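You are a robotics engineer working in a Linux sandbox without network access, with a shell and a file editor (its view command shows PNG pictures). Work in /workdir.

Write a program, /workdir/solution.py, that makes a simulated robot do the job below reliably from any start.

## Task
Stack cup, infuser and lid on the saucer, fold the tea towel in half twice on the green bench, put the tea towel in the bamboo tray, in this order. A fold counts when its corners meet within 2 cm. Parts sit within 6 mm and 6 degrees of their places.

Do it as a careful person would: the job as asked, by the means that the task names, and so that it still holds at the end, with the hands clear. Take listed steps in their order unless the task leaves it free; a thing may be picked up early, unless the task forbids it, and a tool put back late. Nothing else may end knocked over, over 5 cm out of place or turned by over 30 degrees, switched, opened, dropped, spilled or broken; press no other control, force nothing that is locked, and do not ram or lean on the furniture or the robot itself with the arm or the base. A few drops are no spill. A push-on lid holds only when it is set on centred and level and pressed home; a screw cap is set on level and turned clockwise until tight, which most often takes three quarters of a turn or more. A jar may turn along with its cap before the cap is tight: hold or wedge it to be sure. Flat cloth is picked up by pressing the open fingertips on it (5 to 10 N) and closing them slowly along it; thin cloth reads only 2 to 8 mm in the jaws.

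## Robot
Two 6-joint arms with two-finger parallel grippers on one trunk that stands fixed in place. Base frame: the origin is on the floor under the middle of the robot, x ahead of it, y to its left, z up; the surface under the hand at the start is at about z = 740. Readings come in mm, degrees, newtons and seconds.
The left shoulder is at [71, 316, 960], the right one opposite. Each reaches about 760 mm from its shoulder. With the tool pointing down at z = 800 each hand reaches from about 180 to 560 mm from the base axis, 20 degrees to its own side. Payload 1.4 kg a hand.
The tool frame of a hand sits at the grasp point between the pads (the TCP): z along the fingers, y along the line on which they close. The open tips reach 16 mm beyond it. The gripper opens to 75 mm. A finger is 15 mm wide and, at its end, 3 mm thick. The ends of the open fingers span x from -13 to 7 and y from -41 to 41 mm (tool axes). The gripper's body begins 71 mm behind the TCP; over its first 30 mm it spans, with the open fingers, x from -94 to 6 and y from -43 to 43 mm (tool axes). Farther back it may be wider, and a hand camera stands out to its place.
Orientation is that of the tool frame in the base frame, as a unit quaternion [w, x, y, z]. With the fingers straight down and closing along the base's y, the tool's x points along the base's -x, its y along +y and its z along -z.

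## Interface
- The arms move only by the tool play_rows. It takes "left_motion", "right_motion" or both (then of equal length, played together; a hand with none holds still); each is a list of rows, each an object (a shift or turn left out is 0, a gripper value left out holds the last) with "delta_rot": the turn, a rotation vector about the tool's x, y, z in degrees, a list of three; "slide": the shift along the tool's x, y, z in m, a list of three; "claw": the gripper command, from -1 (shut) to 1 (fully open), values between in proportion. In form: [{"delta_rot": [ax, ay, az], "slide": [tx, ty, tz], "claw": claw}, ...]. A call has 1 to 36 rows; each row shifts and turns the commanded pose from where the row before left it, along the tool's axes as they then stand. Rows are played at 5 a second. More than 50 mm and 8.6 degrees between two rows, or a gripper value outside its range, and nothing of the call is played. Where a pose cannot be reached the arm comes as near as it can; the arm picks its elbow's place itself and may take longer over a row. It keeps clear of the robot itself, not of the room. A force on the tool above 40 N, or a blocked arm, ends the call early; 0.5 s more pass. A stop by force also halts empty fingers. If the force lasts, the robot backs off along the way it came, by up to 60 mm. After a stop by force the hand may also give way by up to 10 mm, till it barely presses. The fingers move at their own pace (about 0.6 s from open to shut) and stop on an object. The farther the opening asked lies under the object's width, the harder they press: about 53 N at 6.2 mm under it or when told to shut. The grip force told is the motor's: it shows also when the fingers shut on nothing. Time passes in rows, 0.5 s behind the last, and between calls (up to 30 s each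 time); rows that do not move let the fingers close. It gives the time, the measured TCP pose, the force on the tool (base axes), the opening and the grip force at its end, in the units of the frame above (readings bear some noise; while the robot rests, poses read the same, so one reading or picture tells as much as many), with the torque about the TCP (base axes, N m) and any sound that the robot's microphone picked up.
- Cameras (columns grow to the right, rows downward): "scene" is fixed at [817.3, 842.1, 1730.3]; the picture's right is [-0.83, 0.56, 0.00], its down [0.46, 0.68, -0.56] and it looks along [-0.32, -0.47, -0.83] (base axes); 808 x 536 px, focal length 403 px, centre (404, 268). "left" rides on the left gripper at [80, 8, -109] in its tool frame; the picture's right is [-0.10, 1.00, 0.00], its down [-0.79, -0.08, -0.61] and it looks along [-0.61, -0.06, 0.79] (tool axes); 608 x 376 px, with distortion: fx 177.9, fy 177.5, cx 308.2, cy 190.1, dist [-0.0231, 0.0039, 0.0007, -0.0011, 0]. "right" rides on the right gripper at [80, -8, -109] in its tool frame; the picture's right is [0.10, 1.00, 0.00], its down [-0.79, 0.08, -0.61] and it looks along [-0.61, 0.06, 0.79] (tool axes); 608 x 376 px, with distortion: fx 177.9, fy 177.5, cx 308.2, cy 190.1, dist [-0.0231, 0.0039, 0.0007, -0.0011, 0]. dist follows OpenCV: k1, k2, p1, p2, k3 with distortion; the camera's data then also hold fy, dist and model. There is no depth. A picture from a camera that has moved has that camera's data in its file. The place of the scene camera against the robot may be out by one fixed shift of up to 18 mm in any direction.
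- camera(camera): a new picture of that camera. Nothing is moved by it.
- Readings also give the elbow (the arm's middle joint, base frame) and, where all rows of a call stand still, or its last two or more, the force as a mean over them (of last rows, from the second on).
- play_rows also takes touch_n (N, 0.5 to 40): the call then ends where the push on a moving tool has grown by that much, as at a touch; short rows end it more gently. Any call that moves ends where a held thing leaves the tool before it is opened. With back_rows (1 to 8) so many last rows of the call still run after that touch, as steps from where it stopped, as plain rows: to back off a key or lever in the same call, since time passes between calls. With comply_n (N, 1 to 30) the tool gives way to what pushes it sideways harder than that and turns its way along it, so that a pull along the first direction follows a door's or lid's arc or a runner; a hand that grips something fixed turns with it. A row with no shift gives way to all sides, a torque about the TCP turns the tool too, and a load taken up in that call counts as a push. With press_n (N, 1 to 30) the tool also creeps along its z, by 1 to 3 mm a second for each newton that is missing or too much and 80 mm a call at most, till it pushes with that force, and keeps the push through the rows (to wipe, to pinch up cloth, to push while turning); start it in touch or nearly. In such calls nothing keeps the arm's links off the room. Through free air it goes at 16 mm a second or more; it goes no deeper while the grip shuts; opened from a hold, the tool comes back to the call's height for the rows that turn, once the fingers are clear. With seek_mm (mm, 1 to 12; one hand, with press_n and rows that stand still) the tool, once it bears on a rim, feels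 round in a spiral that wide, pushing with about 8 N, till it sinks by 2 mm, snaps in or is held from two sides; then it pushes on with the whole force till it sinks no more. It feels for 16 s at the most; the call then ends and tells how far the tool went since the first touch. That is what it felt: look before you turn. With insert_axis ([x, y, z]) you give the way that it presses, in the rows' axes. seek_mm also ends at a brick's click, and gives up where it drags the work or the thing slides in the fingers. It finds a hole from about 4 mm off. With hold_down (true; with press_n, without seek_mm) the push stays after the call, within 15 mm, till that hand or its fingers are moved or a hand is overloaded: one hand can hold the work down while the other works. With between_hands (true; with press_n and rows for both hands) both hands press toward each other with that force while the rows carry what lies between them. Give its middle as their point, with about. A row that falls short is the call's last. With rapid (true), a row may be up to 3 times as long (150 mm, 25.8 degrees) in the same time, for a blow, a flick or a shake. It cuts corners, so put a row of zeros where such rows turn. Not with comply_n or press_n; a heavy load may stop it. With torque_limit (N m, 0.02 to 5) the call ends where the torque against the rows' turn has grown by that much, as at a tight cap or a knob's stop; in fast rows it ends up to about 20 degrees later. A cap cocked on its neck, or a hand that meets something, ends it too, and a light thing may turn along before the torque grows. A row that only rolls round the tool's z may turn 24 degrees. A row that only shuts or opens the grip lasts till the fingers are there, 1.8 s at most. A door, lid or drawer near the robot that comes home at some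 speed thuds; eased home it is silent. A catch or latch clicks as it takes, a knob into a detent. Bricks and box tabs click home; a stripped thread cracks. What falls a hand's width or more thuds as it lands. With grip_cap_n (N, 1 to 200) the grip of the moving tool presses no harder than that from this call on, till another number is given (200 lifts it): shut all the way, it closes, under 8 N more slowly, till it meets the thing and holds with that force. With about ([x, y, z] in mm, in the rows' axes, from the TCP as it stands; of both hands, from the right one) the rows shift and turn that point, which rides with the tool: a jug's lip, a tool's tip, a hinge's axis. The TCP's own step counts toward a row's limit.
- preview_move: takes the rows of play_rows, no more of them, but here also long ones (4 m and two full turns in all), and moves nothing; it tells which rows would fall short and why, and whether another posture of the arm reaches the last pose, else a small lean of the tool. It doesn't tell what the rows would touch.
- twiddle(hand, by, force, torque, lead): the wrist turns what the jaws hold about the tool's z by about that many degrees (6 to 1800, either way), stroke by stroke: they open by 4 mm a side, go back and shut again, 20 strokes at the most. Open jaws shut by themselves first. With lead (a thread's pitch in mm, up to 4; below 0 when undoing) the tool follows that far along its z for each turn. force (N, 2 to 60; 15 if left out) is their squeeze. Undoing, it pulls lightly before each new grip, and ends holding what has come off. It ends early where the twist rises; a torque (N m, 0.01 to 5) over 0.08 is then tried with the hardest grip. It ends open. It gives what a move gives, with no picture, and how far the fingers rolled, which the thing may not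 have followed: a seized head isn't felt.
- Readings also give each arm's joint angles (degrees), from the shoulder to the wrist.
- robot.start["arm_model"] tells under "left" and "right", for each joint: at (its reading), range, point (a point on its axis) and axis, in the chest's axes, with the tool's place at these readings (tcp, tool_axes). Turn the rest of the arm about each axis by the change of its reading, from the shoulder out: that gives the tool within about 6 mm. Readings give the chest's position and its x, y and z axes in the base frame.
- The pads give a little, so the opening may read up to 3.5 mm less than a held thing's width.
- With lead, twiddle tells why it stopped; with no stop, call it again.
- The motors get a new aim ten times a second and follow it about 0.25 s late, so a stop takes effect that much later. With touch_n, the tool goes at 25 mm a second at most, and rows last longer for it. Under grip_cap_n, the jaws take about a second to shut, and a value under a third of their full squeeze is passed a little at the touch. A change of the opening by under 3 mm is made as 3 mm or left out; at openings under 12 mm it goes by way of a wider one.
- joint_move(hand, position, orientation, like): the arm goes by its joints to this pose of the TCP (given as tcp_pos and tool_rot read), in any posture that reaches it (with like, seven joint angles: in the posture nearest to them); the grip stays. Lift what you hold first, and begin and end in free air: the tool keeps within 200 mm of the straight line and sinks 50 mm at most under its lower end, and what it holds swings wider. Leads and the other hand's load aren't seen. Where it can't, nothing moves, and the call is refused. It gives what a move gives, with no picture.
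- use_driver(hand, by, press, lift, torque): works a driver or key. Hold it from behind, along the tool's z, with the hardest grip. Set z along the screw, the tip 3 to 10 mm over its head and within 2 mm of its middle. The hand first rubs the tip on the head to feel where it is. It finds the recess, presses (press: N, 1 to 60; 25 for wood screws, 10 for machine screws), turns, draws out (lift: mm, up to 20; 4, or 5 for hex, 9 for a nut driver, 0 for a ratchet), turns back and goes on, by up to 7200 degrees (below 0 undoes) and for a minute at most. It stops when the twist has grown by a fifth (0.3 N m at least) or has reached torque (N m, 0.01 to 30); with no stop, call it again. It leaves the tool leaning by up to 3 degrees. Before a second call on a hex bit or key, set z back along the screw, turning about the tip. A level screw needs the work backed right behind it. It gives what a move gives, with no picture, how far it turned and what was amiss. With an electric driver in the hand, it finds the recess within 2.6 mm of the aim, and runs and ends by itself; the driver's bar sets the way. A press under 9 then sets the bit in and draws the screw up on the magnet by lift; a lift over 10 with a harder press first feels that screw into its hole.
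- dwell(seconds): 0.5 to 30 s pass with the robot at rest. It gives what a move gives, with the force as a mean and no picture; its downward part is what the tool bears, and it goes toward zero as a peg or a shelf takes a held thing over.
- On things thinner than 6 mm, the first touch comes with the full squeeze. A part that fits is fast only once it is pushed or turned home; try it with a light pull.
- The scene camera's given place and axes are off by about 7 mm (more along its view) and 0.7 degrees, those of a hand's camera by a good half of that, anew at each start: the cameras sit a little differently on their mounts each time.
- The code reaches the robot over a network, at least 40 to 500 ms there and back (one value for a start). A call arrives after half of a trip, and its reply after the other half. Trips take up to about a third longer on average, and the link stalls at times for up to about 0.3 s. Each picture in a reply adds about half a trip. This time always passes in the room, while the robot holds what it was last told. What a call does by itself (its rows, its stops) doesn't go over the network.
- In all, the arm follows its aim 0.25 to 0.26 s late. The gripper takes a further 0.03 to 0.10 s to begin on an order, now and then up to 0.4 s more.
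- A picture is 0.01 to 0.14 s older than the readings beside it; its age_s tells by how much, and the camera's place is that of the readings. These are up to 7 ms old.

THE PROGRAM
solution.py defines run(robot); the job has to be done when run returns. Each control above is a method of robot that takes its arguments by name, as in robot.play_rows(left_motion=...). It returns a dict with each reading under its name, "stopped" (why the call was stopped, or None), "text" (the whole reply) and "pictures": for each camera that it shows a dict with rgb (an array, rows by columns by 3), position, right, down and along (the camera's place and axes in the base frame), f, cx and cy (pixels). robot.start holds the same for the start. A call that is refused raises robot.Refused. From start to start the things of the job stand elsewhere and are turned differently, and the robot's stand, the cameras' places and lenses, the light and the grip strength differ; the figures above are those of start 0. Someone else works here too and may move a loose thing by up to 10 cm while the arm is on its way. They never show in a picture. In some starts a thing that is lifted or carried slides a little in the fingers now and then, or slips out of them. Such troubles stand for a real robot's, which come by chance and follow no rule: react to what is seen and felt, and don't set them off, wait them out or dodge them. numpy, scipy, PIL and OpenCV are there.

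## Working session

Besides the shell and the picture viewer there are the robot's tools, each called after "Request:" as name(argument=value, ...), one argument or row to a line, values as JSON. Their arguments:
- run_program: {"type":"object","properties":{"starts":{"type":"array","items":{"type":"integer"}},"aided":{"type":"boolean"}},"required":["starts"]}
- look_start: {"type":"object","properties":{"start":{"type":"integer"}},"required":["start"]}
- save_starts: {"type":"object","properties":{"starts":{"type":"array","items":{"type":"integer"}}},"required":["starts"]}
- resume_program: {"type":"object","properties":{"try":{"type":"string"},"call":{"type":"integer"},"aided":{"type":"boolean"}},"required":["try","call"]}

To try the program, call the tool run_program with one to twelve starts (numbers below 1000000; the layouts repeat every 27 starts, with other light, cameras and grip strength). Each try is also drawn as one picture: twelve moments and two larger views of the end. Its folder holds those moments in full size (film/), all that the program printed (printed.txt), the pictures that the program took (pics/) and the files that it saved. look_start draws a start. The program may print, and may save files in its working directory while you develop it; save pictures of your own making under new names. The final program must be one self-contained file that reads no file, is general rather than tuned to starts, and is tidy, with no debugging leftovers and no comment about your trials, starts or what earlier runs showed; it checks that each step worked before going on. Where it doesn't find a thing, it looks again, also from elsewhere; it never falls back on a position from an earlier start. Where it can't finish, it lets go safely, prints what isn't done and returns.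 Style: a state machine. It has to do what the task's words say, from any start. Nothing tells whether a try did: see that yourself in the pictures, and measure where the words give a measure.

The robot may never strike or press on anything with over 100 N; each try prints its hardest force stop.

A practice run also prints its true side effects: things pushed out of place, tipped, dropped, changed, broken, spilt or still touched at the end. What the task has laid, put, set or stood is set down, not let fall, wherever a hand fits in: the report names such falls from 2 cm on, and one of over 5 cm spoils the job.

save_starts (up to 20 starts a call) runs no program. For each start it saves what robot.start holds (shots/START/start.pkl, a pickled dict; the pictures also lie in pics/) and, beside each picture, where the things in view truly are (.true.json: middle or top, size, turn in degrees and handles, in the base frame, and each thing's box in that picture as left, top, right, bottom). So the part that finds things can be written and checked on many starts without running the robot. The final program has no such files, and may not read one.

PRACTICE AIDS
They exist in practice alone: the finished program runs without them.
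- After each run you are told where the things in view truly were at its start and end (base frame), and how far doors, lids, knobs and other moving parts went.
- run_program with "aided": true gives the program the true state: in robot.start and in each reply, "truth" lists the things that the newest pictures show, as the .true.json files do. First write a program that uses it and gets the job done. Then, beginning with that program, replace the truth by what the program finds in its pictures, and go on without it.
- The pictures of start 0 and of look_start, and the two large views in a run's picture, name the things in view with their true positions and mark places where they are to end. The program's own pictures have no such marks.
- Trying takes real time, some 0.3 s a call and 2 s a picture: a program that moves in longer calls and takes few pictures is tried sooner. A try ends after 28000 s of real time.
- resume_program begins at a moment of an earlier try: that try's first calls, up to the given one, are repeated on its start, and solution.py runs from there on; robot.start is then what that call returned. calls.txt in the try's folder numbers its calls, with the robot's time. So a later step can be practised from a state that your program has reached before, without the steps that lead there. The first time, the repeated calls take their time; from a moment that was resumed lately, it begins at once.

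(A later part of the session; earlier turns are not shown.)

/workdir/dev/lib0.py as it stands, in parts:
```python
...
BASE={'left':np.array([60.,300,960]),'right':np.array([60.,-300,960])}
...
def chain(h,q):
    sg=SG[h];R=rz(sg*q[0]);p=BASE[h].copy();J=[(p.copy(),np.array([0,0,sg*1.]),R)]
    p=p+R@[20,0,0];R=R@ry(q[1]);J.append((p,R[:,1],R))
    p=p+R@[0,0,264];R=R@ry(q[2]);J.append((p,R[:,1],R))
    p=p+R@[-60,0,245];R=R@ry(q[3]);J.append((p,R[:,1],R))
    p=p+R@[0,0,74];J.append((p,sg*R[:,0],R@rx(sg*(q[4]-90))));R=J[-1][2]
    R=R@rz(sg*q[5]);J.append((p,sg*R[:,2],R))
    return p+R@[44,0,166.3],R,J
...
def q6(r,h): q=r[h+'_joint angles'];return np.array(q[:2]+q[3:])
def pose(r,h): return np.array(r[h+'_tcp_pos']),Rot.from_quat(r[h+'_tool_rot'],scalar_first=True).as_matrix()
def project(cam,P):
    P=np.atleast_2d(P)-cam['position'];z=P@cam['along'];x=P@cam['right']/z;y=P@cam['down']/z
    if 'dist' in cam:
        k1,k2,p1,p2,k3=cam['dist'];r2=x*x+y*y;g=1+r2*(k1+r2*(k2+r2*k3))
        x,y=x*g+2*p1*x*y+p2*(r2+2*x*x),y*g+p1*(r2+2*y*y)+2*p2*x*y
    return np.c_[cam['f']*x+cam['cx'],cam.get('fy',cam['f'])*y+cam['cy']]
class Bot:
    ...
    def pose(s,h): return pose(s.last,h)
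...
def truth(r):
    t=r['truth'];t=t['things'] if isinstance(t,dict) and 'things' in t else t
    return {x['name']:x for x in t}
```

View /tmp/a.png

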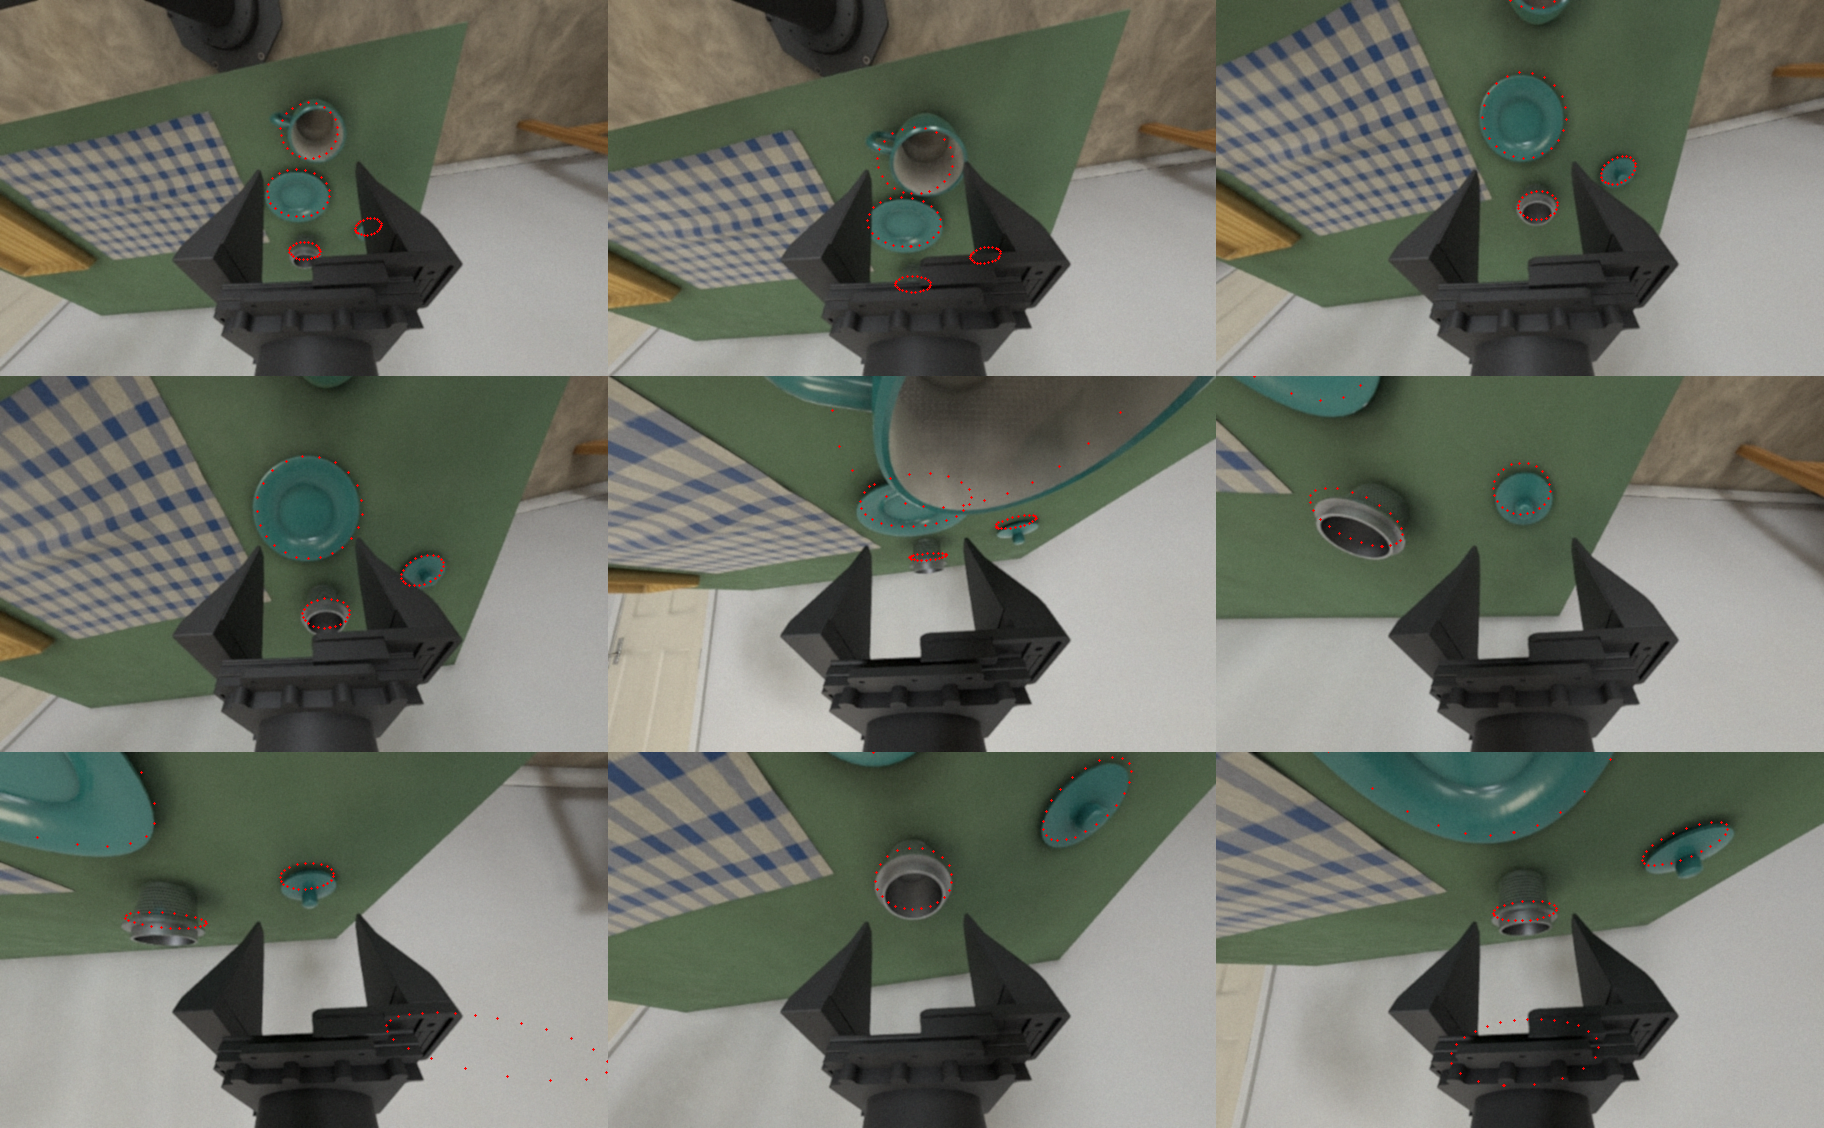

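```bash
cd /workdir/dev; cat > gt.py <<'E'
import sys;sys.path.insert(0,'/workdir/dev')
from lib0 import *
from scipy.optimize import least_squares
from scipy.ndimage import map_coordinates, gaussian_filter1d
def camR(p): 
    u,_,v=np.linalg.svd(np.c_[p['right'],p['down'],p['along']]);return u@v
def withpose(p,pos,R): 
    c=dict(p);c.update(position=pos,right=R[:,0],down=R[:,1],along=R[:,2]);return c
def moved(p,x): return withpose(p,p['position']+x[:3],Rot.from_rotvec(x[3:6],degrees=True).as_matrix()@camR(p))
def green(rgb):
    f=rgb.astype(float);return (f[...,1]-f[...,0])/(f.sum(-1)+10)
def gripmask(pics):
    m=np.percentile(np.array([p['rgb'].astype(float).max(-1) for p in pics]),85,axis=0)
    g=np.percentile(np.array([green(p['rgb']) for p in pics]),90,axis=0)
    k=((m<125)&(g<0.025)).astype(np.uint8);n,l=cv2.connectedComponents(k);k=(l==l[370,320]).astype(np.uint8)
    return cv2.dilate(cv2.morphologyEx(k,cv2.MORPH_CLOSE,np.ones((9,9))),np.ones((9,9)))
def poly(C,step,inward):
    P=[];N=[]
    for a,b in zip(C,np.roll(C,-1,0)):
        n=int(np.linalg.norm(b-a)/step);t=(np.arange(n)+.5)/n;t=t[1:-1];d=(b-a)/np.linalg.norm(b-a);o=np.cross(d,[0,0,1.])
        if o@(a-C.mean(0))<0:o=-o
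        P.append(a+t[:,None]*(b-a));N.append(np.tile(o*inward,(len(t),1)))
    return np.vstack(P),np.vstack(N)
def find(cam,G,mask,P,N,rng):
    d=P-cam['position'];z=d@cam['along'];k=(z>30)&(np.linalg.norm(d,axis=1)<2.4*z);P,N=P[k],N[k]
    if not len(P): return P,P[:,:2],P[:,:2]
    uv=project(cam,P);t=project(cam,P+np.cross(N,[0,0,1.]))-uv;t/=np.linalg.norm(t,axis=1)[:,None];n=np.c_[-t[:,1],t[:,0]]
    n*=np.sign(((project(cam,P+N)-uv)*n).sum(1))[:,None]
    s=np.arange(-rng-3,rng+3.01,.25);X=uv[:,None]+s[None,:,None]*n[:,None]
    v=sum(map_coordinates(G,[X[...,1]+o*t[:,None,1],X[...,0]+o*t[:,None,0]],order=1,cval=np.nan) for o in(-1,0,1))/3
    m=map_coordinates(mask,[X[...,1],X[...,0]],order=0,cval=1).max(1)==0
    g=-gaussian_filter1d(np.nan_to_num(v),3,axis=1,order=1)[:,12:-12];i=g.argmax(1);ar=np.arange(len(i))
    good=m&np.isfinite(v).all(1)&(g.max(1)>0.0025)&(i>0)&(i<g.shape[1]-1);i=np.clip(i,1,g.shape[1]-2)
    a,b,c=g[ar,i-1],g[ar,i],g[ar,i+1];off=s[12:-12][i]+.25*.5*(a-c)/(a-2*b+c-1e-12)
    return P[good],(uv+off[:,None]*n)[good],n[good]
def solve(p,T,mask):
    b=T['green bench']['top'];B=np.array([[b[0]+sx*340,b[1]+sy*590,740] for sx,sy in[(-1,-1),(1,-1),(1,1),(-1,1)]])
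    P1,N1=poly(B,12,1);C=np.array(T['tea towel']['own_corners']);C[:,2]=741.5;P2,N2=poly(C,10,-1)
    G=green(p['rgb']);x=np.zeros(6)
    for rng,sc in[(22,5),(12,2),(6,1),(3,.6),(3,.5)]:
        c=moved(p,x);A=find(c,G,mask,P1,N1,rng);Bq=find(c,G,mask,P2,N2,min(rng,14));P,U,N=[np.vstack([a,b]) for a,b in zip(A,Bq)]
        w=np.r_[np.ones(len(A[0])),.3*np.ones(len(Bq[0]))]
        f=lambda x:np.r_[w*((project(moved(p,x),P)-U)*N).sum(1),x[:3]/60,x[3:]/20]
        r=least_squares(f,x,loss='cauchy',f_scale=sc);x=r.x
    e=f(x)[:len(A[0])];cov=np.linalg.inv(r.jac.T@r.jac)
    return x,np.median(abs(e)),np.sqrt(np.diag(cov))*.5,(P,U,N,w)
if __name__=='__main__':
  for run in sys.argv[1:]:
    D=pickle.load(open(f'/workdir/runs/{run}/data.pkl','rb'));T=truth(D['start']);out=[]
    for h in BASE:
        pics=[p for p in D['pics'] if p['cam']==h];mask=gripmask(pics)
        for p in pics:
            x,e,sd,obs=solve(p,T,mask);out.append(dict(h=h,x=x,e=e,sd=sd,obs=obs,p=p))
            R=pose(p['state'],h)[1]
            if len(out)%3==0: print(h,q6(p['state'],h).round(0),x[:3].round(1),(R.T@x[3:]).round(2),round(e,2),sd.round(1))
    pickle.dump(out,open(f'/workdir/runs/{run}/gt.pkl','wb'))
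E
python3 gt.py 004_start2 004_start24
```

```text
left [16. 27. 90. 36. 89. 12.] [ 1.6  1.3 -0.8] [-1.43 -1.13  1.11] 0.13 [0.8 0.8 0.7 0.  0.1 0.1]
left [ 12.   3. 130.  33.  84. -47.] [ 7.1 -4.  -2.5] [-2.08  0.05  1.05] 0.15 [1.2 0.5 1.3 0.1 0.2 0.1]
left [16. 40. 73. 58. 96. -2.] [ 1.6 -0.9 -1.8] [-1.61 -1.11  1.03] 0.13 [0.9 0.7 0.6 0.  0.1 0.1]
left [ 16.  18. 110.  48.  97.  -9.] [ 2.  -1.3 -2.8] [-1.73 -1.16  1.04] 0.12 [0.6 0.6 0.5 0.  0.1 0.1]
left [ 22.   8. 124.  45.  83.  11.] [ -2.7  20.  -30.4] [ 1.07 -5.75  1.39] 0.37 [0.9 1.1 2.4 0.1 0.3 0. ]
left [ 19.  -9. 123.  44.  63. -49.] [ 7.3 -6.1 -3.1] [-1.83  0.38  1.58] 0.16 [1.  2.8 1.  0.1 0.1 0.1]
left [ 56.  32.  74.  51. 105.  46.] [-0.6  0.9 -7.3] [-0.92 -2.02  1.34] 0.13 [1.4 1.2 0.6 0.  0.1 0.1]
left [-13.  41.  62.  76.  90.   0.] [ 2.8  0.1 -6.6] [-1.36 -1.36  0.67] 0.15 [1.1 0.8 0.5 0.1 0.1 0.1]
left [-13.   5. 149. -19.  90.  -0.] [-0.9 -0.2  0.7] [-1.36 -1.42  0.59] 0.15 [2.1 0.8 0.4 0.  0.1 0.2]
left [-36.  10. 130.  10.  90.  -0.] [ 8.5 -3.8 -0.8] [-1.39 -1.15  0.29] 0.15 [1.2 1.  0.8 0.1 0.1 0.2]
left [-4. 66. 32. 67. 90. -0.] [ 2.3 -1.  -4.1] [-1.64 -1.16  0.58] 0.12 [0.6 0.7 0.7 0.1 0.1 0.1]
right [ 46.  29.  75.  62. 108.  57.] [-1.4 -0.2 -3.1] [ 1.28 -1.31 -2.53] 0.1 [1.1 0.9 0.6 0.  0.1 0.1]
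right [ 38.  50.  56.  60.  77. -28.] [6.6 3.2 1. ] [ 0.87  1.71 -2.03] 0.2 [0.9 2.4 0.4 0.1 0.1 0.1]
right [45. 16. 93. 57. 89. 28.] [11.1 -1.4 -1.5] [ 1.85  0.   -1.92] 0.2 [0.5 0.8 0.7 0.  0.1 0. ]
right [ 46.   5. 122.  27. 110.  30.] [-1.9 -2.5 -1. ] [ 1.45 -0.62 -2.56] 0.09 [0.6 0.8 0.5 0.  0.1 0.1]
right [ 52.  25.  90.  44. 100.  40.] [ 7.3 -0.9 -2.8] [ 1.89 -0.56 -2.15] 0.2 [0.7 1.  0.8 0.  0.1 0.1]
right [ 32.  49.  49.  53. 101.  12.] [ 2.4  9.8 -8. ] [ 0.94 -0.16 -2.72] 0.1 [1.1 2.9 1.9 0.1 0.2 0.1]
right [ 51.  52.  43.  64. 109.  42.] [-0.9 -2.3 -2.6] [ 1.56 -0.57 -2.73] 0.11 [0.9 0.9 0.7 0.  0.1 0.1]
right [48. 59. 44. 80. 98. 61.] [ 0.1  0.7 -3.3] [ 1.35 -1.56 -2.11] 0.09 [0.6 0.7 0.5 0.  0.1 0.1]
left [38. 17. 91. 73. 99. 44.] [23.2  4.8 -4.7] [-2.4   1.63  1.62] 0.22 [0.6 1.  0.6 0.1 0.1 0. ]
left [ 47.  47.  57.  83.  90. -40.] [21.   0.3 -8.2] [1.45 2.55 1.2 ] 0.3 [0.9 0.6 0.8 0.1 0.1 0.1]
left [ 24.  59.  30.  74. 106.  36.] [ 9.3  4.9 -9.9] [-2.7   1.63  1.46] 0.15 [0.7 1.  0.8 0.1 0.1 0.1]
left [56. 41. 64. 61. 90. 14.] [ 21.9  -2.  -10.8] [-1.86  2.7   1.02] 0.18 [0.6 2.6 1.3 0.1 0.1 0. ]
left [39. 37. 85. 62. 79. 55.] [ 20.  -48.9  -2.9] [-4.59 -0.18  0.31] 0.28 [0.3 1.6 0.5 0.1 0.1 0. ]
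left [ 34.   5. 114.  34.  94.  22.] [19.4  3.8 -5.1] [-1.93  2.44  1.21] 0.19 [0.5 0.6 0.7 0.  0.1 0.1]
left [ 41.  29.  94.  52. 102.  44.] [10.1  5.8 -4.8] [-2.71  1.28  1.23] 0.14 [0.6 0.8 0.7 0.  0.1 0.1]
left [  4.  15. 118.  47.  90.  -0.] [21.6 -3.6 -3.1] [-0.62  2.74  1.11] 0.19 [0.3 0.7 0.5 0.  0.1 0. ]
left [  9.  11. 129.  11.  90.   0.] [ 9.6 -2.3 -3.2] [-0.71  2.8   0.91] 0.11 [1.6 0.5 0.3 0.  0.1 0.1]
left [-9. 68. 29. 66. 90.  0.] [ 2.8 -8.3 -5.2] [-0.7   3.    0.65] 0.14 [1.  0.7 0.6 0.1 0.1 0.1]
left [ 8. 57. 35. 60. 90. -0.] [ 8.6 -2.4 -4.6] [-0.54  3.21  1.09] 0.15 [1.  0.9 0.8 0.  0.1 0.1]
left [  7.  32. 109.  -6.  90.   0.] [ 8.4 -3.2 -3.2] [-0.48  3.12  1.09] 0.16 [1.  0.7 0.4 0.  0.1 0.1]
right [27. 24. 85. 77. 80. 41.] [ -0.5   8.2 -12.8] [-1.38 -4.85  0.07] 0.16 [0.3 1.1 0.3 0.  0.  0. ]
right [ 55.  34.  84.  41. 106.  34.] [-9.5 11.6 -5.5] [-1.28 -4.75  1.86] 0.12 [1.3 1.  0.8 0.1 0.1 0.2]
right [ 16.  10. 116.  28.  97.  28.] [-0.7  3.6 -2.1] [-0.99 -4.71  1.58] 0.09 [1.  1.  0.6 0.  0.1 0.1]
right [19. 27. 82. 82. 79. 24.] [ -9.6   4.5 -14.8] [-0.24 -5.44 -0.16] 0.13 [0.7 1.1 0.3 0.  0.  0.1]
right [  6.  -7. 131.  25.  89.  -4.] [-1.5  3.9 -1.6] [ 1.24 -4.73  0.9 ] 0.08 [1.2 1.  0.5 0.  0.1 0.1]
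right [  9.   3. 107.  65.  86. -59.] [-25.4   6.5 -45.9] [ 8.06 -3.39  0.02] 0.06 [2.7 1.2 4.7 0.1 0.4 0.1]
right [ 25.   4. 123.  38.  99.  16.] [-5.3  6.1 -6. ] [-0.11 -5.07  1.56] 0.07 [2.  0.8 0.5 0.  0.1 0.1]
```

```bash
cd /workdir/dev; cat > fitk.py <<'E'
from gt import *
np.set_printoptions(precision=2,suppress=True,linewidth=200)
def torques(h,q):
    p,R,J=chain(h,q)
    ms=[(1.24,(J[1][0]+J[2][0])/2,1),(.85,(J[2][0]+J[3][0])/2+J[2][2]@[-25,0,0],2),(.46,(J[3][0]+J[4][0])/2,3),(.35,J[4][0]+R[:,2]*10,4),(.75,J[4][0]+R[:,2]*75,5)]
    return np.array([sum(np.cross(c-J[j][0],[0,0,-9.81*m])@J[j][1]/1000 for m,c,l in ms if l>=j) for j in range(6)])
def model(h,p,th,mode):
    q=q6(p['state'],h);p0,R0=fk(h,q);tau=p.setdefault('tau',torques(h,q))
    dq=th[:6].copy()
    if mode>=1: dq[1:5]+=th[12:16]*tau[1:5]
    if mode>=2: dq[3:5]+=th[16:18]*np.tanh(tau[3:5]/.03); dq+=th[18:24]*p['dirn']
    p1,R1=fk(h,q+dq);cp=R0.T@(p['position']-p0);cR=R0.T@camR(p)
    return withpose(p,p1+R1@(cp+th[6:9]),R1@Rot.from_rotvec(th[9:12],degrees=True).as_matrix()@cR)
def refit(p,c,T,mask):
    b=T['green bench']['top'];B=np.array([[b[0]+sx*340,b[1]+sy*590,740] for sx,sy in[(-1,-1),(1,-1),(1,1),(-1,1)]])
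    P1,N1=poly(B,12,1);C=np.array(T['tea towel']['own_corners']);C[:,2]=741.5;P2,N2=poly(C,10,-1)
    G=green(p['rgb']);A=find(c,G,mask,P1,N1,6);Bq=find(c,G,mask,P2,N2,6);P,U,N=[np.vstack([a,b]) for a,b in zip(A,Bq)]
    return P,U,N,np.r_[np.ones(len(A[0])),.3*np.ones(len(Bq[0]))]
if __name__=='__main__':
  for run in sys.argv[1:]:
    O=pickle.load(open(f'/workdir/runs/{run}/gt.pkl','rb'));T=truth(pickle.load(open(f'/workdir/runs/{run}/data.pkl','rb'))['start'])
    for h in BASE:
        os_=[o for o in O if o['h']==h];mask=gripmask([o['p'] for o in os_])
        last=q6(os_[0]['p']['state'],h)
        for o in os_: q=q6(o['p']['state'],h);o['p']['dirn']=np.tanh((q-last)/1.);last=q
        th=np.zeros(24);sd=np.r_[[3]*6,[4]*3,[.5]*3,[.5,.5,2,2],[1]*8]
        for mode in [0,0,1,2]:
            def f(th,parts=False):
                e=[]
                for o in os_:
                    P,U,N,w=o['obs'];e.append((w*((project(model(h,o['p'],th,mode),P)-U)*N).sum(1))[::2])
                return e if parts else np.r_[np.concatenate(e),3*th/sd]
            th=least_squares(f,th,loss='cauchy',f_scale=1,max_nfev=15).x;e=f(th,True)
            print(run,h,mode,'med',np.median(abs(np.concatenate(e))).round(2),'p90',np.percentile(abs(np.concatenate(e)),90).round(2),th[:6],th[6:9],th[9:12],th[12:16],th[16:18],th[18:])
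            for o in os_: o['obs']=refit(o['p'],model(h,o['p'],th,mode),T,mask)
        for o in os_: o['cam']=model(h,o['p'],th,2)
    pickle.dump(O,open(f'/workdir/runs/{run}/gt2.pkl','wb'))
E
time python3 fitk.py 004_start2 004_start24
```

```text
004_start2 left 0 med 0.68 p90 2.32 [ 0.4   1.56 -0.16 -2.03  1.61 -0.39] [-4.27  2.48 -5.57] [-0.08 -0.45  0.  ] [0. 0. 0. 0.] [0. 0.] [0. 0. 0. 0. 0. 0.]
004_start2 left 0 med 0.63 p90 1.85 [ 0.38  1.54  0.01 -2.13  1.59 -0.43] [-4.39  2.59 -5.89] [-0.09 -0.53  0.  ] [0. 0. 0. 0.] [0. 0.] [0. 0. 0. 0. 0. 0.]
004_start2 left 1 med 0.5 p90 1.85 [ 0.41  0.7  -1.09 -1.54  1.5  -0.47] [-5.49  2.38 -0.79] [-0.19 -0.65 -0.  ] [0.01 0.23 0.3  1.69] [0. 0.] [0. 0. 0. 0. 0. 0.]
004_start2 left 2 med 0.45 p90 1.68 [ 0.35  0.57 -1.04 -1.47  1.45 -0.44] [-5.15  1.82 -0.46] [-0.28 -0.7  -0.  ] [0.02 0.21 0.18 1.97] [ 0.09 -0.05] [-0.05 -0.15 -0.12  0.02 -0.07 -0.15]
004_start2 right 0 med 0.64 p90 2.02 [ 0.12  3.01 -0.07 -1.81  1.37 -1.87] [ -4.27  -3.2  -18.99] [-0.19 -0.7   0.01] [0. 0. 0. 0.] [0. 0.] [0. 0. 0. 0. 0. 0.]
004_start2 right 0 med 0.63 p90 1.87 [ 0.13  2.94  0.21 -2.02  1.38 -1.87] [ -4.75  -3.03 -19.7 ] [-0.19 -0.69  0.01] [0. 0. 0. 0.] [0. 0.] [0. 0. 0. 0. 0. 0.]
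004_start2 right 1 med 0.49 p90 1.6 [ 0.51  2.81 -2.4  -0.53  1.67 -1.54] [-5.71 -2.82 -9.66] [-0.19 -0.59  0.01] [-0.06  0.33  0.53  0.83] [0. 0.] [0. 0. 0. 0. 0. 0.]
004_start2 right 2 med 0.41 p90 1.28 [ 0.44  2.82 -3.34  0.41  1.69 -1.58] [-4.7  -2.38 -7.02] [-0.24 -0.55  0.01] [-0.03  0.29  0.3   0.61] [0.1  0.07] [-0.17 -0.06  0.02 -0.02 -0.05 -0.13]
004_start24 left 0 med 0.95 p90 5.07 [-0.23  4.36 -3.2   2.4   1.21 -1.44] [-13.26   4.92  -6.  ] [ 0.58 -0.31 -0.4 ] [0. 0. 0. 0.] [0. 0.] [0. 0. 0. 0. 0. 0.]
004_start24 left 0 med 0.79 p90 2.99 [-0.27  4.32 -3.1   2.37  1.23 -1.1 ] [-13.88   5.38  -6.26] [ 0.62 -0.29  0.  ] [0. 0. 0. 0.] [0. 0.] [0. 0. 0. 0. 0. 0.]
004_start24 left 1 med 0.61 p90 2.57 [-0.22  5.34 -4.46  2.41  0.96 -1.11] [-13.45   4.83  -4.58] [ 0.4  -0.76  0.  ] [-0.1   0.26  0.36  1.23] [0. 0.] [0. 0. 0. 0. 0. 0.]
004_start24 left 2 med 0.57 p90 2.15 [-0.06  5.79 -4.12  2.84  0.99 -0.9 ] [-12.66   4.7   -3.4 ] [ 0.38 -0.86 -0.  ] [-0.12  0.06  0.11 -0.21] [0.25 0.27] [-0.15 -0.05 -0.05  0.02  0.    0.02]
004_start24 right 0 med 0.42 p90 1.53 [ 0.99  0.49  1.06 -5.33  1.69 -0.09] [ 3.58 -0.68 -9.63] [-0.28 -0.66  1.78] [0. 0. 0. 0.] [0. 0.] [0. 0. 0. 0. 0. 0.]
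004_start24 right 0 med 0.41 p90 1.42 [ 1.01  0.54  1.13 -5.44  1.7  -0.11] [  3.45  -0.76 -10.19] [-0.29 -0.68  1.83] [0. 0. 0. 0.] [0. 0.] [0. 0. 0. 0. 0. 0.]
004_start24 right 1 med 0.32 p90 1.15 [ 1.02 -1.6   4.5  -6.85  1.74  0.34] [ -0.65  -0.37 -11.02] [-0.23 -0.47  1.41] [ 0.1  -0.19  0.21 -0.67] [0. 0.] [0. 0. 0. 0. 0. 0.]
004_start24 right 2 med 0.29 p90 1.08 [ 0.86 -1.84  5.43 -7.1   1.64  1.57] [ -0.59  -2.13 -11.86] [-0.17 -0.43  0.03] [ 0.11 -0.31  0.01 -0.57] [ 0.1  -0.02] [ 0.04 -0.08 -0.08 -0.1  -0.06 -0.02]
real	1m51.339s
user	2m4.895s
sys	0m0.822s
```

```bash
cd /workdir/dev; cat > gt3.py <<'E'
from fitk import *
for run in sys.argv[1:]:
    O=pickle.load(open(f'/workdir/runs/{run}/gt2.pkl','rb'));T=truth(pickle.load(open(f'/workdir/runs/{run}/data.pkl','rb'))['start'])
    for h in BASE:
        os_=[o for o in O if o['h']==h];mask=gripmask([o['p'] for o in os_])
        for o in os_:
            p=o['p'];c=o['cam'];x=np.r_[c['position']-p['position'],Rot.from_matrix(camR(c)@camR(p).T).as_rotvec(degrees=True)];x0=x.copy()
            for it in range(3):
                P,U,N,w=refit(p,moved(p,x),T,mask)
                f=lambda x:np.r_[w*((project(moved(p,x),P)-U)*N).sum(1),(x-x0)[:3]/60,(x-x0)[3:]/10]
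                r=least_squares(f,x,loss='cauchy',f_scale=[1,.5,.4][it]);x=r.x
            o.update(x=x,info=r.jac.T@r.jac,obs=(P,U,N,w),e=np.median(abs(f(x)[:len(w)][w==1])),cam=moved(p,x))
    pickle.dump(O,open(f'/workdir/runs/{run}/gt3.pkl','wb'))
E
python3 gt3.py 004_start2 004_start24
cat > fit2.py <<'E'
from fitk import *
def twist(p,pt,ax,rot=True):
    return np.r_[np.cross(ax,p['position']-pt)*np.pi/180,ax] if rot else np.r_[ax,0,0,0]
def feats(h,p):
    q=q6(p['state'],h);tcp,R,J=chain(h,q);tau=torques(h,q);Jq=np.array([twist(p,j[0],j[1]) for j in J]);cR=camR(p);I=np.eye(3)
    F={'off':(Jq,3),'camp':([twist(p,0,a,0) for a in R.T],3),'camr':([twist(p,p['position'],a) for a in cR.T],.4),
    'comp':(Jq[1:5]*tau[1:5,None],.5),'back':(Jq[3:5]*np.tanh(tau[3:5,None]/.03),.5),'dirn':(Jq*p['dirn'][:,None],.3),
    'basep':([twist(p,0,a,0) for a in I],5),'baser':([twist(p,BASE[h],a) for a in I[:2]],1),
    'len':([twist(p,0,J[1][2][:,2],0),twist(p,0,J[2][2][:,2],0),twist(p,0,J[3][2][:,2],0),twist(p,0,J[0][2][:,0],0),twist(p,0,J[0][2][:,1],0)],5),
    'gain':(Jq*(q-[20,20,90,50,90,0])[:,None]/57,1),
    'sin2':(np.r_[Jq*np.sin(np.radians(2*q))[:,None],Jq*np.cos(np.radians(2*q))[:,None]],.5),
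    'twist':([twist(p,J[k][0],J[k][2][:,a]) for k,a in[(0,0),(1,0),(1,2),(2,0),(2,2),(3,2),(4,1)]],.5),
    'tcpr':([twist(p,tcp,a) for a in R.T],3),
    }
    return F
def fit(os_,h,names,verbose=False):
    Fs=[feats(h,o['p']) for o in os_];sd=np.concatenate([[Fs[0][n][1]]*len(Fs[0][n][0]) for n in names])
    A=[np.vstack([F[n][0] for n in names]).T for F in Fs];W=[np.linalg.inv(np.linalg.inv(o['info'])*.36+np.diag([.5]*3+[.05]*3)**2) for o in os_]
    w=np.ones(len(A))
    for it in range(6):
        H=np.diag(1/sd**2)+sum(k*a.T@m@a for a,m,k in zip(A,W,w));g=sum(k*a.T@m@o['x'] for a,m,o,k in zip(A,W,os_,w));th=np.linalg.solve(H,g)
        E=np.array([o['x']-a@th for a,o in zip(A,os_)]);c=np.array([e@m@e for e,m in zip(E,W)]);w=1/(1+c/(4*np.median(c)))
    s=''
    if verbose:
        i=0
        for n in names: k=len(Fs[0][n][0]);s+=f'\n     {n}={th[i:i+k]}';i+=k
    return np.median(c),np.median(abs(E),0)*1.48,s
if __name__=='__main__':
  G=[]
  for run in sys.argv[1:]:
    O=pickle.load(open(f'/workdir/runs/{run}/gt3.pkl','rb'))
    for h in BASE: G.append((h,[o for o in O if o['h']==h]))
  base=['off','camp','camr']
  for extra in [[],['comp'],['back'],['dirn'],['basep'],['baser'],['len'],['gain'],['sin2'],['twist'],['tcpr'],['comp','gain'],['comp','dirn'],['comp','basep','baser'],['comp','len'],['comp','twist'],['comp','back','dirn'],['comp','back','dirn','gain'],['comp','back','dirn','basep','baser'],['comp','back','dirn','len'],['comp','back','dirn','twist']]:
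    print(extra,[round(float(fit(os_,h,base+extra)[0]),1) for h,os_ in G])
  for h,os_ in G: print(h,*fit(os_,h,base+['comp','back','dirn','gain','basep','baser','len'],1))
E
python3 fit2.py 004_start2 004_start24
```

```text
[] [60.9, 54.7, 138.3, 33.9]
['comp'] [52.6, 34.0, 111.4, 18.3]
['back'] [60.2, 32.3, 134.8, 37.4]
['dirn'] [55.2, 41.3, 133.3, 31.0]
['basep'] [49.7, 38.5, 46.7, 17.0]
['baser'] [44.0, 37.7, 116.6, 35.0]
['len'] [40.4, 35.6, 93.2, 21.9]
['gain'] [43.5, 37.7, 79.8, 17.4]
['sin2'] [42.6, 25.9, 82.5, 20.0]
['twist'] [58.0, 35.1, 115.1, 32.4]
['tcpr'] [61.0, 54.7, 138.3, 33.7]
['comp', 'gain'] [43.0, 32.4, 78.6, 11.3]
['comp', 'dirn'] [53.4, 28.0, 121.8, 15.2]
['comp', 'basep', 'baser'] [21.9, 14.6, 26.2, 9.3]
['comp', 'len'] [32.0, 32.5, 87.5, 14.0]
['comp', 'twist'] [50.9, 25.1, 99.1, 17.9]
['comp', 'back', 'dirn'] [52.6, 25.9, 118.5, 15.6]
['comp', 'back', 'dirn', 'gain'] [39.4, 29.8, 77.4, 7.6]
['comp', 'back', 'dirn', 'basep', 'baser'] [18.9, 14.0, 23.6, 8.5]
['comp', 'back', 'dirn', 'len'] [35.1, 23.6, 90.1, 12.8]
['comp', 'back', 'dirn', 'twist'] [49.7, 22.0, 105.3, 13.2]
left 8.849246853762244 [1.99 1.17 2.06 0.08 0.18 0.18] 
     off=[ 0.26  1.07 -0.31 -1.19  1.33 -0.72]
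     camp=[-4.07  2.23 -2.42]
     camr=[-0.35  0.13  0.01]
     comp=[-0.11  0.19 -0.07  0.05]
     back=[0.11 0.1 ]
     dirn=[-0.05  0.02  0.06  0.   -0.03 -0.09]
     gain=[ 0.19  0.69 -0.46 -0.35 -0.14 -0.01]
     basep=[ 7.25 -2.94 -5.06]
     baser=[ 0.11 -0.73]
     len=[-5.32 -2.09 -2.56 -2.05 -1.09]
right 13.912775057114533 [2.64 1.58 1.17 0.09 0.2  0.22] 
     off=[ 0.85  3.22  1.89 -2.08  1.35 -1.33]
     camp=[ -2.65  -0.49 -14.73]
     camr=[-0.38  0.14  0.13]
     comp=[-0.12 -0.03  0.28  0.01]
     back=[ 0.13 -0.06]
     dirn=[-0.04 -0.05  0.01 -0.02 -0.08  0.06]
     gain=[-0.34  0.42 -0.48 -0.16 -0.4  -0.1 ]
     basep=[7.03 0.93 2.48]
     baser=[ 0.35 -1.12]
     len=[-4.87  0.94 -1.06  2.7  -0.45]
left 12.353338860727593 [2.83 2.69 1.82 0.09 0.2  0.18] 
     off=[ 0.26  2.17 -1.55  2.84  0.78 -0.86]
     camp=[-8.62  3.85 -1.7 ]
     camr=[-0.32 -0.04 -0.21]
     comp=[-0.15  0.24  0.11  0.03]
     back=[ 0.05 -0.  ]
     dirn=[-0.02 -0.04  0.   -0.01 -0.05 -0.01]
     gain=[ 0.02  0.85 -0.26 -0.15 -0.35 -0.05]
     basep=[ 20.02 -11.95 -10.91]
     baser=[ 0.08 -0.45]
     len=[-7.46 -5.39 -5.07  1.22  3.25]
right 8.021356058053925 [1.99 2.48 1.13 0.07 0.11 0.09] 
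     off=[ 0.37  0.5   4.58 -5.69  1.68  1.16]
     camp=[ -2.52  -2.68 -10.28]
     camr=[-0.52 -0.05  0.11]
     comp=[-0.09 -0.55  1.05  0.18]
     back=[ 0.12 -0.08]
     dirn=[ 0.02 -0.01  0.02 -0.03 -0.05 -0.02]
     gain=[-0.04  0.5  -0.72  0.34 -0.97 -0.12]
     basep=[-6.44 -0.89 -8.03]
     baser=[ 0.35 -0.24]
     len=[ 0.24  1.8  -2.29 -1.44  5.13]
numpy/_core/fromnumeric.py:3860: RuntimeWarning: Mean of empty slice.
  return _methods._mean(a, axis=axis, dtype=dtype,
numpy/_core/_methods.py:144: RuntimeWarning: invalid value encountered in scalar divide
  ret = ret.dtype.type(ret / rcount)
```

```bash
cd /workdir/dev; cat > fit3.py <<'E'
from fit2 import *
import warnings;warnings.simplefilter('ignore')
def lin(o,T):
    p=o['p'];P,U,N,w=o['obs'];x=o['x'];c=moved(p,x);res=lambda c,P=P:((project(c,P)-U)*N).sum(1);r=res(c)
    Jx=np.array([(res(moved(p,x+1e-3*e))-r)/1e-3 for e in np.eye(6)]).T
    def d(**k): cc=dict(c);cc.update(k);return res(cc)-r
    b=T['green bench']['top'];B=w==1
    sh=lambda m,v:res(c,P+np.outer(m,v))-r
    ex={'f':([d(f=c['f']*1.01,fy=c['fy']*1.01)],1),'pp':([d(cx=c['cx']+1),d(cy=c['cy']+1)],2),'k1':([d(dist=c['dist']+[.001,0,0,0,0]),d(fy=c['fy']*1.001)],5),
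      'edge':([sh(B&(abs(P[:,0]-b[0]-340)<1),[1,0,0]),sh(B&(abs(P[:,0]-b[0]+340)<1),[-1,0,0]),sh(B&(abs(P[:,1]-b[1]-590)<1),[0,1,0]),sh(B&(abs(P[:,1]-b[1]+590)<1),[0,-1,0])],10),'bias':([B*1.,1.-B],1),
      'tow':([sh(~B,[0,0,1])],2)}
    return r-Jx@x,Jx,ex,w
def fit3(os_,h,T,names,ens):
    L=[o.setdefault('lin',lin(o,T)) for o in os_];Fs=[o.setdefault('F',feats(h,o['p'])) for o in os_]
    sd=np.concatenate([[Fs[0][n][1]]*len(Fs[0][n][0]) for n in names]+[[L[0][2][n][1]]*len(L[0][2][n][0]) for n in ens])
    A=np.vstack([np.c_[l[1]@np.vstack([F[n][0] for n in names]).T,*[np.array(l[2][n][0]).T for n in ens]]*l[3][:,None] for l,F in zip(L,Fs)]);r=np.concatenate([l[0]*l[3] for l in L])
    w=np.ones(len(r))
    for it in range(12):
        th=-np.linalg.solve(A.T@(A*w[:,None])+np.diag(1/sd**2),A.T@(r*w));e=r+A@th;w=1/(1+(e/.5)**2)
    s='';i=0
    for n in names+ens:
        k=len(Fs[0][n][0]) if n in names else len(L[0][2][n][0]);s+=f' {n}={th[i:i+k]}';i+=k
    return np.median(abs(e)),np.percentile(abs(e),85),s
if __name__=='__main__':
  G=[]
  for run in sys.argv[1:]:
    O=pickle.load(open(f'/workdir/runs/{run}/gt3.pkl','rb'));T=truth(pickle.load(open(f'/workdir/runs/{run}/data.pkl','rb'))['start'])
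    for h in BASE: G.append((h,[o for o in O if o['h']==h and len(o['obs'][0])>20],T))
  base=['off','camp','camr'];E=['f','pp','k1','edge','bias','tow']
  for extra,ens in [([],[]),([],['f']),([],['pp']),([],['k1']),([],['edge']),([],['bias']),([],E),(['comp'],E),(['comp','back'],E),(['comp','dirn'],E),(['comp','basep'],E),(['comp','basep','baser'],E),(['comp','len'],E),(['comp','gain'],E),(['comp','twist'],E),(['comp','sin2'],E),(['comp','back','dirn','basep','baser'],E),(['comp','back','dirn','basep','baser','len','twist','gain'],E)]:
    print(extra,ens,*[np.array(fit3(os_,h,T,base+extra,ens)[:2]) for h,os_,T in G])
  for h,os_,T in G: print(h,*fit3(os_,h,T,base+['comp','back','dirn','basep','baser'],E))
E
python3 fit3.py 004_start2 004_start24
```

```text
[] [] [0.65 1.67] [0.64 1.73] [0.91 3.18] [0.39 1.35]
[] ['f'] [0.63 1.73] [0.63 1.85] [0.91 3.13] [0.41 1.32]
[] ['pp'] [0.62 1.69] [0.48 1.52] [0.85 2.77] [0.36 1.17]
[] ['k1'] [0.61 1.61] [0.64 1.69] [0.88 2.9 ] [0.4  1.24]
[] ['edge'] [0.44 1.11] [0.49 1.27] [0.61 1.47] [0.38 1.09]
[] ['bias'] [0.45 1.54] [0.46 1.34] [0.69 2.26] [0.33 1.09]
[] ['f', 'pp', 'k1', 'edge', 'bias', 'tow'] [0.32 0.93] [0.38 1.12] [0.48 1.25] [0.3  0.91]
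['comp'] ['f', 'pp', 'k1', 'edge', 'bias', 'tow'] [0.31 0.82] [0.33 0.99] [0.42 1.13] [0.27 0.76]
['comp', 'back'] ['f', 'pp', 'k1', 'edge', 'bias', 'tow'] [0.3  0.81] [0.31 0.89] [0.41 1.09] [0.26 0.75]
['comp', 'dirn'] ['f', 'pp', 'k1', 'edge', 'bias', 'tow'] [0.31 0.79] [0.3  0.82] [0.4  1.12] [0.25 0.72]
['comp', 'basep'] ['f', 'pp', 'k1', 'edge', 'bias', 'tow'] [0.3 0.8] [0.3  0.96] [0.29 0.86] [0.21 0.56]
['comp', 'basep', 'baser'] ['f', 'pp', 'k1', 'edge', 'bias', 'tow'] [0.19 0.45] [0.26 0.68] [0.27 0.77] [0.19 0.52]
['comp', 'len'] ['f', 'pp', 'k1', 'edge', 'bias', 'tow'] [0.29 0.81] [0.3  0.93] [0.33 0.97] [0.21 0.62]
['comp', 'gain'] ['f', 'pp', 'k1', 'edge', 'bias', 'tow'] [0.3 0.8] [0.31 0.89] [0.39 1.1 ] [0.23 0.66]
['comp', 'twist'] ['f', 'pp', 'k1', 'edge', 'bias', 'tow'] [0.29 0.79] [0.31 0.94] [0.41 1.12] [0.25 0.72]
['comp', 'sin2'] ['f', 'pp', 'k1', 'edge', 'bias', 'tow'] [0.28 0.76] [0.28 0.82] [0.38 1.05] [0.22 0.64]
['comp', 'back', 'dirn', 'basep', 'baser'] ['f', 'pp', 'k1', 'edge', 'bias', 'tow'] [0.18 0.42] [0.18 0.45] [0.25 0.72] [0.16 0.41]
['comp', 'back', 'dirn', 'basep', 'baser', 'len', 'twist', 'gain'] ['f', 'pp', 'k1', 'edge', 'bias', 'tow'] [0.17 0.4 ] [0.17 0.43] [0.23 0.62] [0.14 0.35]
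left 0.18114095683752773 0.41760871515355896  off=[ 0.26 -0.02  0.1  -0.99  1.39 -0.75] camp=[-2.44  1.05  0.8 ] camr=[-0.22  0.04 -0.04] comp=[0.05 0.05 0.38 0.7 ] back=[0.06 0.1 ] dirn=[-0.01 -0.03 -0.02 -0.02 -0.02  0.02] basep=[-3.63 -2.29 -1.21] baser=[ 0.14 -1.02] f=[0.1] pp=[-0.78 -0.39] k1=[0.08 2.45] edge=[9.71 8.85 7.99 7.4 ] bias=[-0.55 -0.23] tow=[0.1]
right 0.1777185031465397 0.45219339235687356  off=[ 0.58  0.76 -0.34  0.62  1.25 -1.39] camp=[-0.02 -0.95 -6.33] camr=[-0.41  0.1   0.06] comp=[0.05 0.03 0.4  0.76] back=[0.1  0.02] dirn=[-0.11 -0.03  0.04 -0.03 -0.07 -0.06] basep=[ 1.91  1.64 -1.75] baser=[ 0.08 -1.23] f=[0.29] pp=[-0.64 -0.27] k1=[1.5  2.13] edge=[10.81  8.16  8.31  9.55] bias=[ 0.36 -0.07] tow=[2.79]
left 0.24552483059286612 0.7161885001750937  off=[ 0.29  0.02 -0.76  3.5   0.78 -0.74] camp=[-3.38 -0.38  4.33] camr=[ 0.04 -0.13 -0.08] comp=[0.05 0.02 0.34 0.19] back=[0.06 0.01] dirn=[-0.04 -0.02  0.01 -0.02 -0.04  0.02] basep=[12.78  0.08 -2.57] baser=[ 0.08 -0.55] f=[-0.05] pp=[-0.82 -0.95] k1=[-0.41 -1.32] edge=[15.05 10.08 10.96 16.64] bias=[ 0.32 -1.16] tow=[1.38]
right 0.1574800518736268 0.40513693077975976  off=[ 0.63 -0.61 -0.32 -3.49  1.41  1.39] camp=[-1.25 -2.4  -3.75] camr=[-0.46 -0.28 -0.08] comp=[ 0.06 -0.07  0.28  0.58] back=[ 0.13 -0.01] dirn=[ 0.03  0.01  0.05 -0.   -0.05 -0.03] basep=[-16.47  -2.13  -4.89] baser=[ 0.22 -0.34] f=[0.26] pp=[-0.97 -0.05] k1=[ 0.64 -0.98] edge=[12.9   8.33 11.06  9.97] bias=[-0.03  0.12] tow=[2.21]
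```

```bash
cd /workdir/dev; sed -i 's/sx\*340/sx*350/; s/sy\*590/sy*600/' gt.py fitk.py; sed -i 's/-340)/-350)/; s/+340)/+350)/; s/-590)/-600)/; s/+590)/+600)/' fit3.py
sed -i "s/x+cam\['cx'\],/x+cam['cx']-.5,/; s/y+cam\['cy'\]\]/y+cam['cy']-.5]/" lib0.py
cat > /tmp/redo.py <<'E'
import sys;sys.path.insert(0,'/workdir/dev')
from fit3 import *
for run in sys.argv[1:]:
    D=pickle.load(open(f'/workdir/runs/{run}/data.pkl','rb'));T=truth(D['start']);O=[]
    for h in BASE:
        pics=[p for p in D['pics'] if p['cam']==h];mask=gripmask(pics);last=q6(pics[0]['state'],h);os_=[]
        for p in pics:
            q=q6(p['state'],h);p['dirn']=np.tanh(q-last);last=q
            x,e,sd,obs=solve(p,T,mask);os_.append(dict(h=h,x=x,p=p,info=np.diag(1/sd**2)*.25))
        names=['off','camp','camr','comp','basep','baser']
        for it in range(2):
            Fs=[feats(h,o['p']) for o in os_];sd=np.concatenate([[Fs[0][n][1]]*len(Fs[0][n][0]) for n in names])
            A=[np.vstack([F[n][0] for n in names]).T for F in Fs];W=[np.linalg.inv(np.linalg.inv(o['info'])*.36+np.diag([.5]*3+[.05]*3)**2) for o in os_];w=np.ones(len(A))
            for _ in range(10):
                th=np.linalg.solve(np.diag(1/sd**2)+sum(k*a.T@m@a for a,m,k in zip(A,W,w)),sum(k*a.T@m@o['x'] for a,m,o,k in zip(A,W,os_,w)))
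                c=np.array([(o['x']-a@th)@m@(o['x']-a@th) for a,o,m in zip(A,os_,W)]);w=1/(1+c/(2*np.median(c)))
            for o,a in zip(os_,A):
                p=o['p'];x=a@th;x0=x.copy()
                for k in range(3):
                    P,U,N,w=refit(p,moved(p,x),T,mask)
                    f=lambda x:np.r_[w*((project(moved(p,x),P)-U)*N).sum(1),(x-x0)[:3]/20,(x-x0)[3:]/3]
                    r=least_squares(f,x,loss='cauchy',f_scale=[1,.5,.4][k]);x=r.x
                o.update(x=x,info=r.jac.T@r.jac,obs=(P,U,N,w),cam=moved(p,x))
        O+=os_
    pickle.dump(O,open(f'/workdir/runs/{run}/gt3.pkl','wb'))
E
python3 /tmp/redo.py 004_start2 004_start24; cat > /tmp/f4.py <<'E'
import sys;sys.path.insert(0,'/workdir/dev')
from fit3 import *
G=[]
for run in sys.argv[1:]:
    O=pickle.load(open(f'/workdir/runs/{run}/gt3.pkl','rb'));T=truth(pickle.load(open(f'/workdir/runs/{run}/data.pkl','rb'))['start'])
    for h in BASE: G.append((h,[o for o in O if o['h']==h and len(o['obs'][0])>20],T))
base=['off','camp','camr'];E=['bias','tow']
for extra,ens in [([],E),(['comp'],E),(['comp','baser'],E),(['comp','basep','baser'],E),(['comp','basep','baser'],E+['f','pp','k1']),(['comp','basep','baser'],E+['edge'])]+[(['comp','basep','baser',k],E) for k in['back','dirn','len','gain','twist','sin2']]+[(['comp','back','dirn','basep','baser','len','twist','gain'],E)]:
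    print(extra,ens,*[np.array(fit3(os_,h,T,base+extra,ens)[:2]) for h,os_,T in G])
for h,os_,T in G: print(h,*fit3(os_,h,T,base+['comp','back','dirn','basep','baser'],E+['edge','pp']))
E
python3 /tmp/f4.py 004_start2 004_start24
```

```text
[] ['bias', 'tow'] [0.38 1.18] [0.46 1.25] [0.62 1.65] [0.37 1.29]
['comp'] ['bias', 'tow'] [0.33 0.97] [0.38 1.02] [0.49 1.47] [0.3  1.11]
['comp', 'baser'] ['bias', 'tow'] [0.24 0.59] [0.29 0.75] [0.41 1.04] [0.31 0.98]
['comp', 'basep', 'baser'] ['bias', 'tow'] [0.21 0.5 ] [0.28 0.72] [0.28 0.76] [0.21 0.58]
['comp', 'basep', 'baser'] ['bias', 'tow', 'f', 'pp', 'k1'] [0.21 0.47] [0.27 0.69] [0.28 0.76] [0.21 0.56]
['comp', 'basep', 'baser'] ['bias', 'tow', 'edge'] [0.21 0.47] [0.29 0.71] [0.28 0.73] [0.2  0.56]
['comp', 'basep', 'baser', 'back'] ['bias', 'tow'] [0.2  0.48] [0.25 0.69] [0.27 0.76] [0.18 0.51]
['comp', 'basep', 'baser', 'dirn'] ['bias', 'tow'] [0.2  0.48] [0.21 0.57] [0.26 0.72] [0.18 0.52]
['comp', 'basep', 'baser', 'len'] ['bias', 'tow'] [0.2  0.47] [0.28 0.72] [0.28 0.74] [0.2  0.53]
['comp', 'basep', 'baser', 'gain'] ['bias', 'tow'] [0.2  0.47] [0.28 0.68] [0.27 0.72] [0.2  0.51]
['comp', 'basep', 'baser', 'twist'] ['bias', 'tow'] [0.21 0.49] [0.27 0.71] [0.28 0.74] [0.19 0.56]
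['comp', 'basep', 'baser', 'sin2'] ['bias', 'tow'] [0.19 0.45] [0.27 0.66] [0.26 0.68] [0.17 0.43]
['comp', 'back', 'dirn', 'basep', 'baser', 'len', 'twist', 'gain'] ['bias', 'tow'] [0.19 0.43] [0.18 0.5 ] [0.24 0.64] [0.15 0.4 ]
left 0.18899156320825483 0.43506890264188214  off=[ 0.25 -0.22  0.33 -1.05  1.4  -0.76] camp=[-3.59  0.65  0.24] camr=[-0.11  0.04 -0.02] comp=[0.06 0.04 0.32 0.61] back=[0.07 0.09] dirn=[-0.02 -0.04 -0.02 -0.03 -0.02  0.02] basep=[-3.95 -2.5  -2.09] baser=[ 0.13 -1.01] bias=[-0.63  0.09] tow=[0.14] edge=[-1.08 -0.41 -2.55 -3.02] pp=[-0.29  0.2 ]
right 0.1974629440075423 0.5119233986119678  off=[ 0.58  0.74 -0.05  0.44  1.25 -1.39] camp=[-0.97 -0.32 -5.52] camr=[-0.26  0.12  0.04] comp=[0.04 0.   0.32 0.53] back=[0.1  0.03] dirn=[-0.11 -0.03  0.05 -0.04 -0.08 -0.04] basep=[ 1.4   0.7  -0.54] baser=[ 0.01 -1.14] bias=[ 0.26 -0.01] tow=[2.5] edge=[ 1.68 -0.43  0.09  2.25] pp=[ 0.02 -0.03]
left 0.25263860163635155 0.676086415483038  off=[ 0.28 -0.05 -0.69  3.46  0.79 -0.75] camp=[-3.16 -0.31  4.85] camr=[ 0.03 -0.13 -0.08] comp=[0.05 0.03 0.4  0.38] back=[0.07 0.01] dirn=[-0.04 -0.02  0.02 -0.02 -0.04  0.02] basep=[11.97 -0.71 -1.91] baser=[ 0.05 -0.58] bias=[ 0.21 -0.74] tow=[2.07] edge=[4.81 1.02 0.55 7.4 ] pp=[-0.37 -0.43]
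right 0.16192958673007762 0.44396243358996546  off=[ 0.64 -0.67 -0.3  -3.52  1.42  1.41] camp=[-1.87 -2.41  0.45] camr=[-0.25 -0.29 -0.06] comp=[ 0.06 -0.07  0.42  0.91] back=[0.16 0.  ] dirn=[ 0.02  0.01  0.05  0.01 -0.05 -0.02] basep=[-17.08  -2.66  -1.79] baser=[ 0.2  -0.25] bias=[-0.69  0.4 ] tow=[1.5] edge=[3.37 0.5  2.09 2.  ] pp=[-0.5 -0.1]
```

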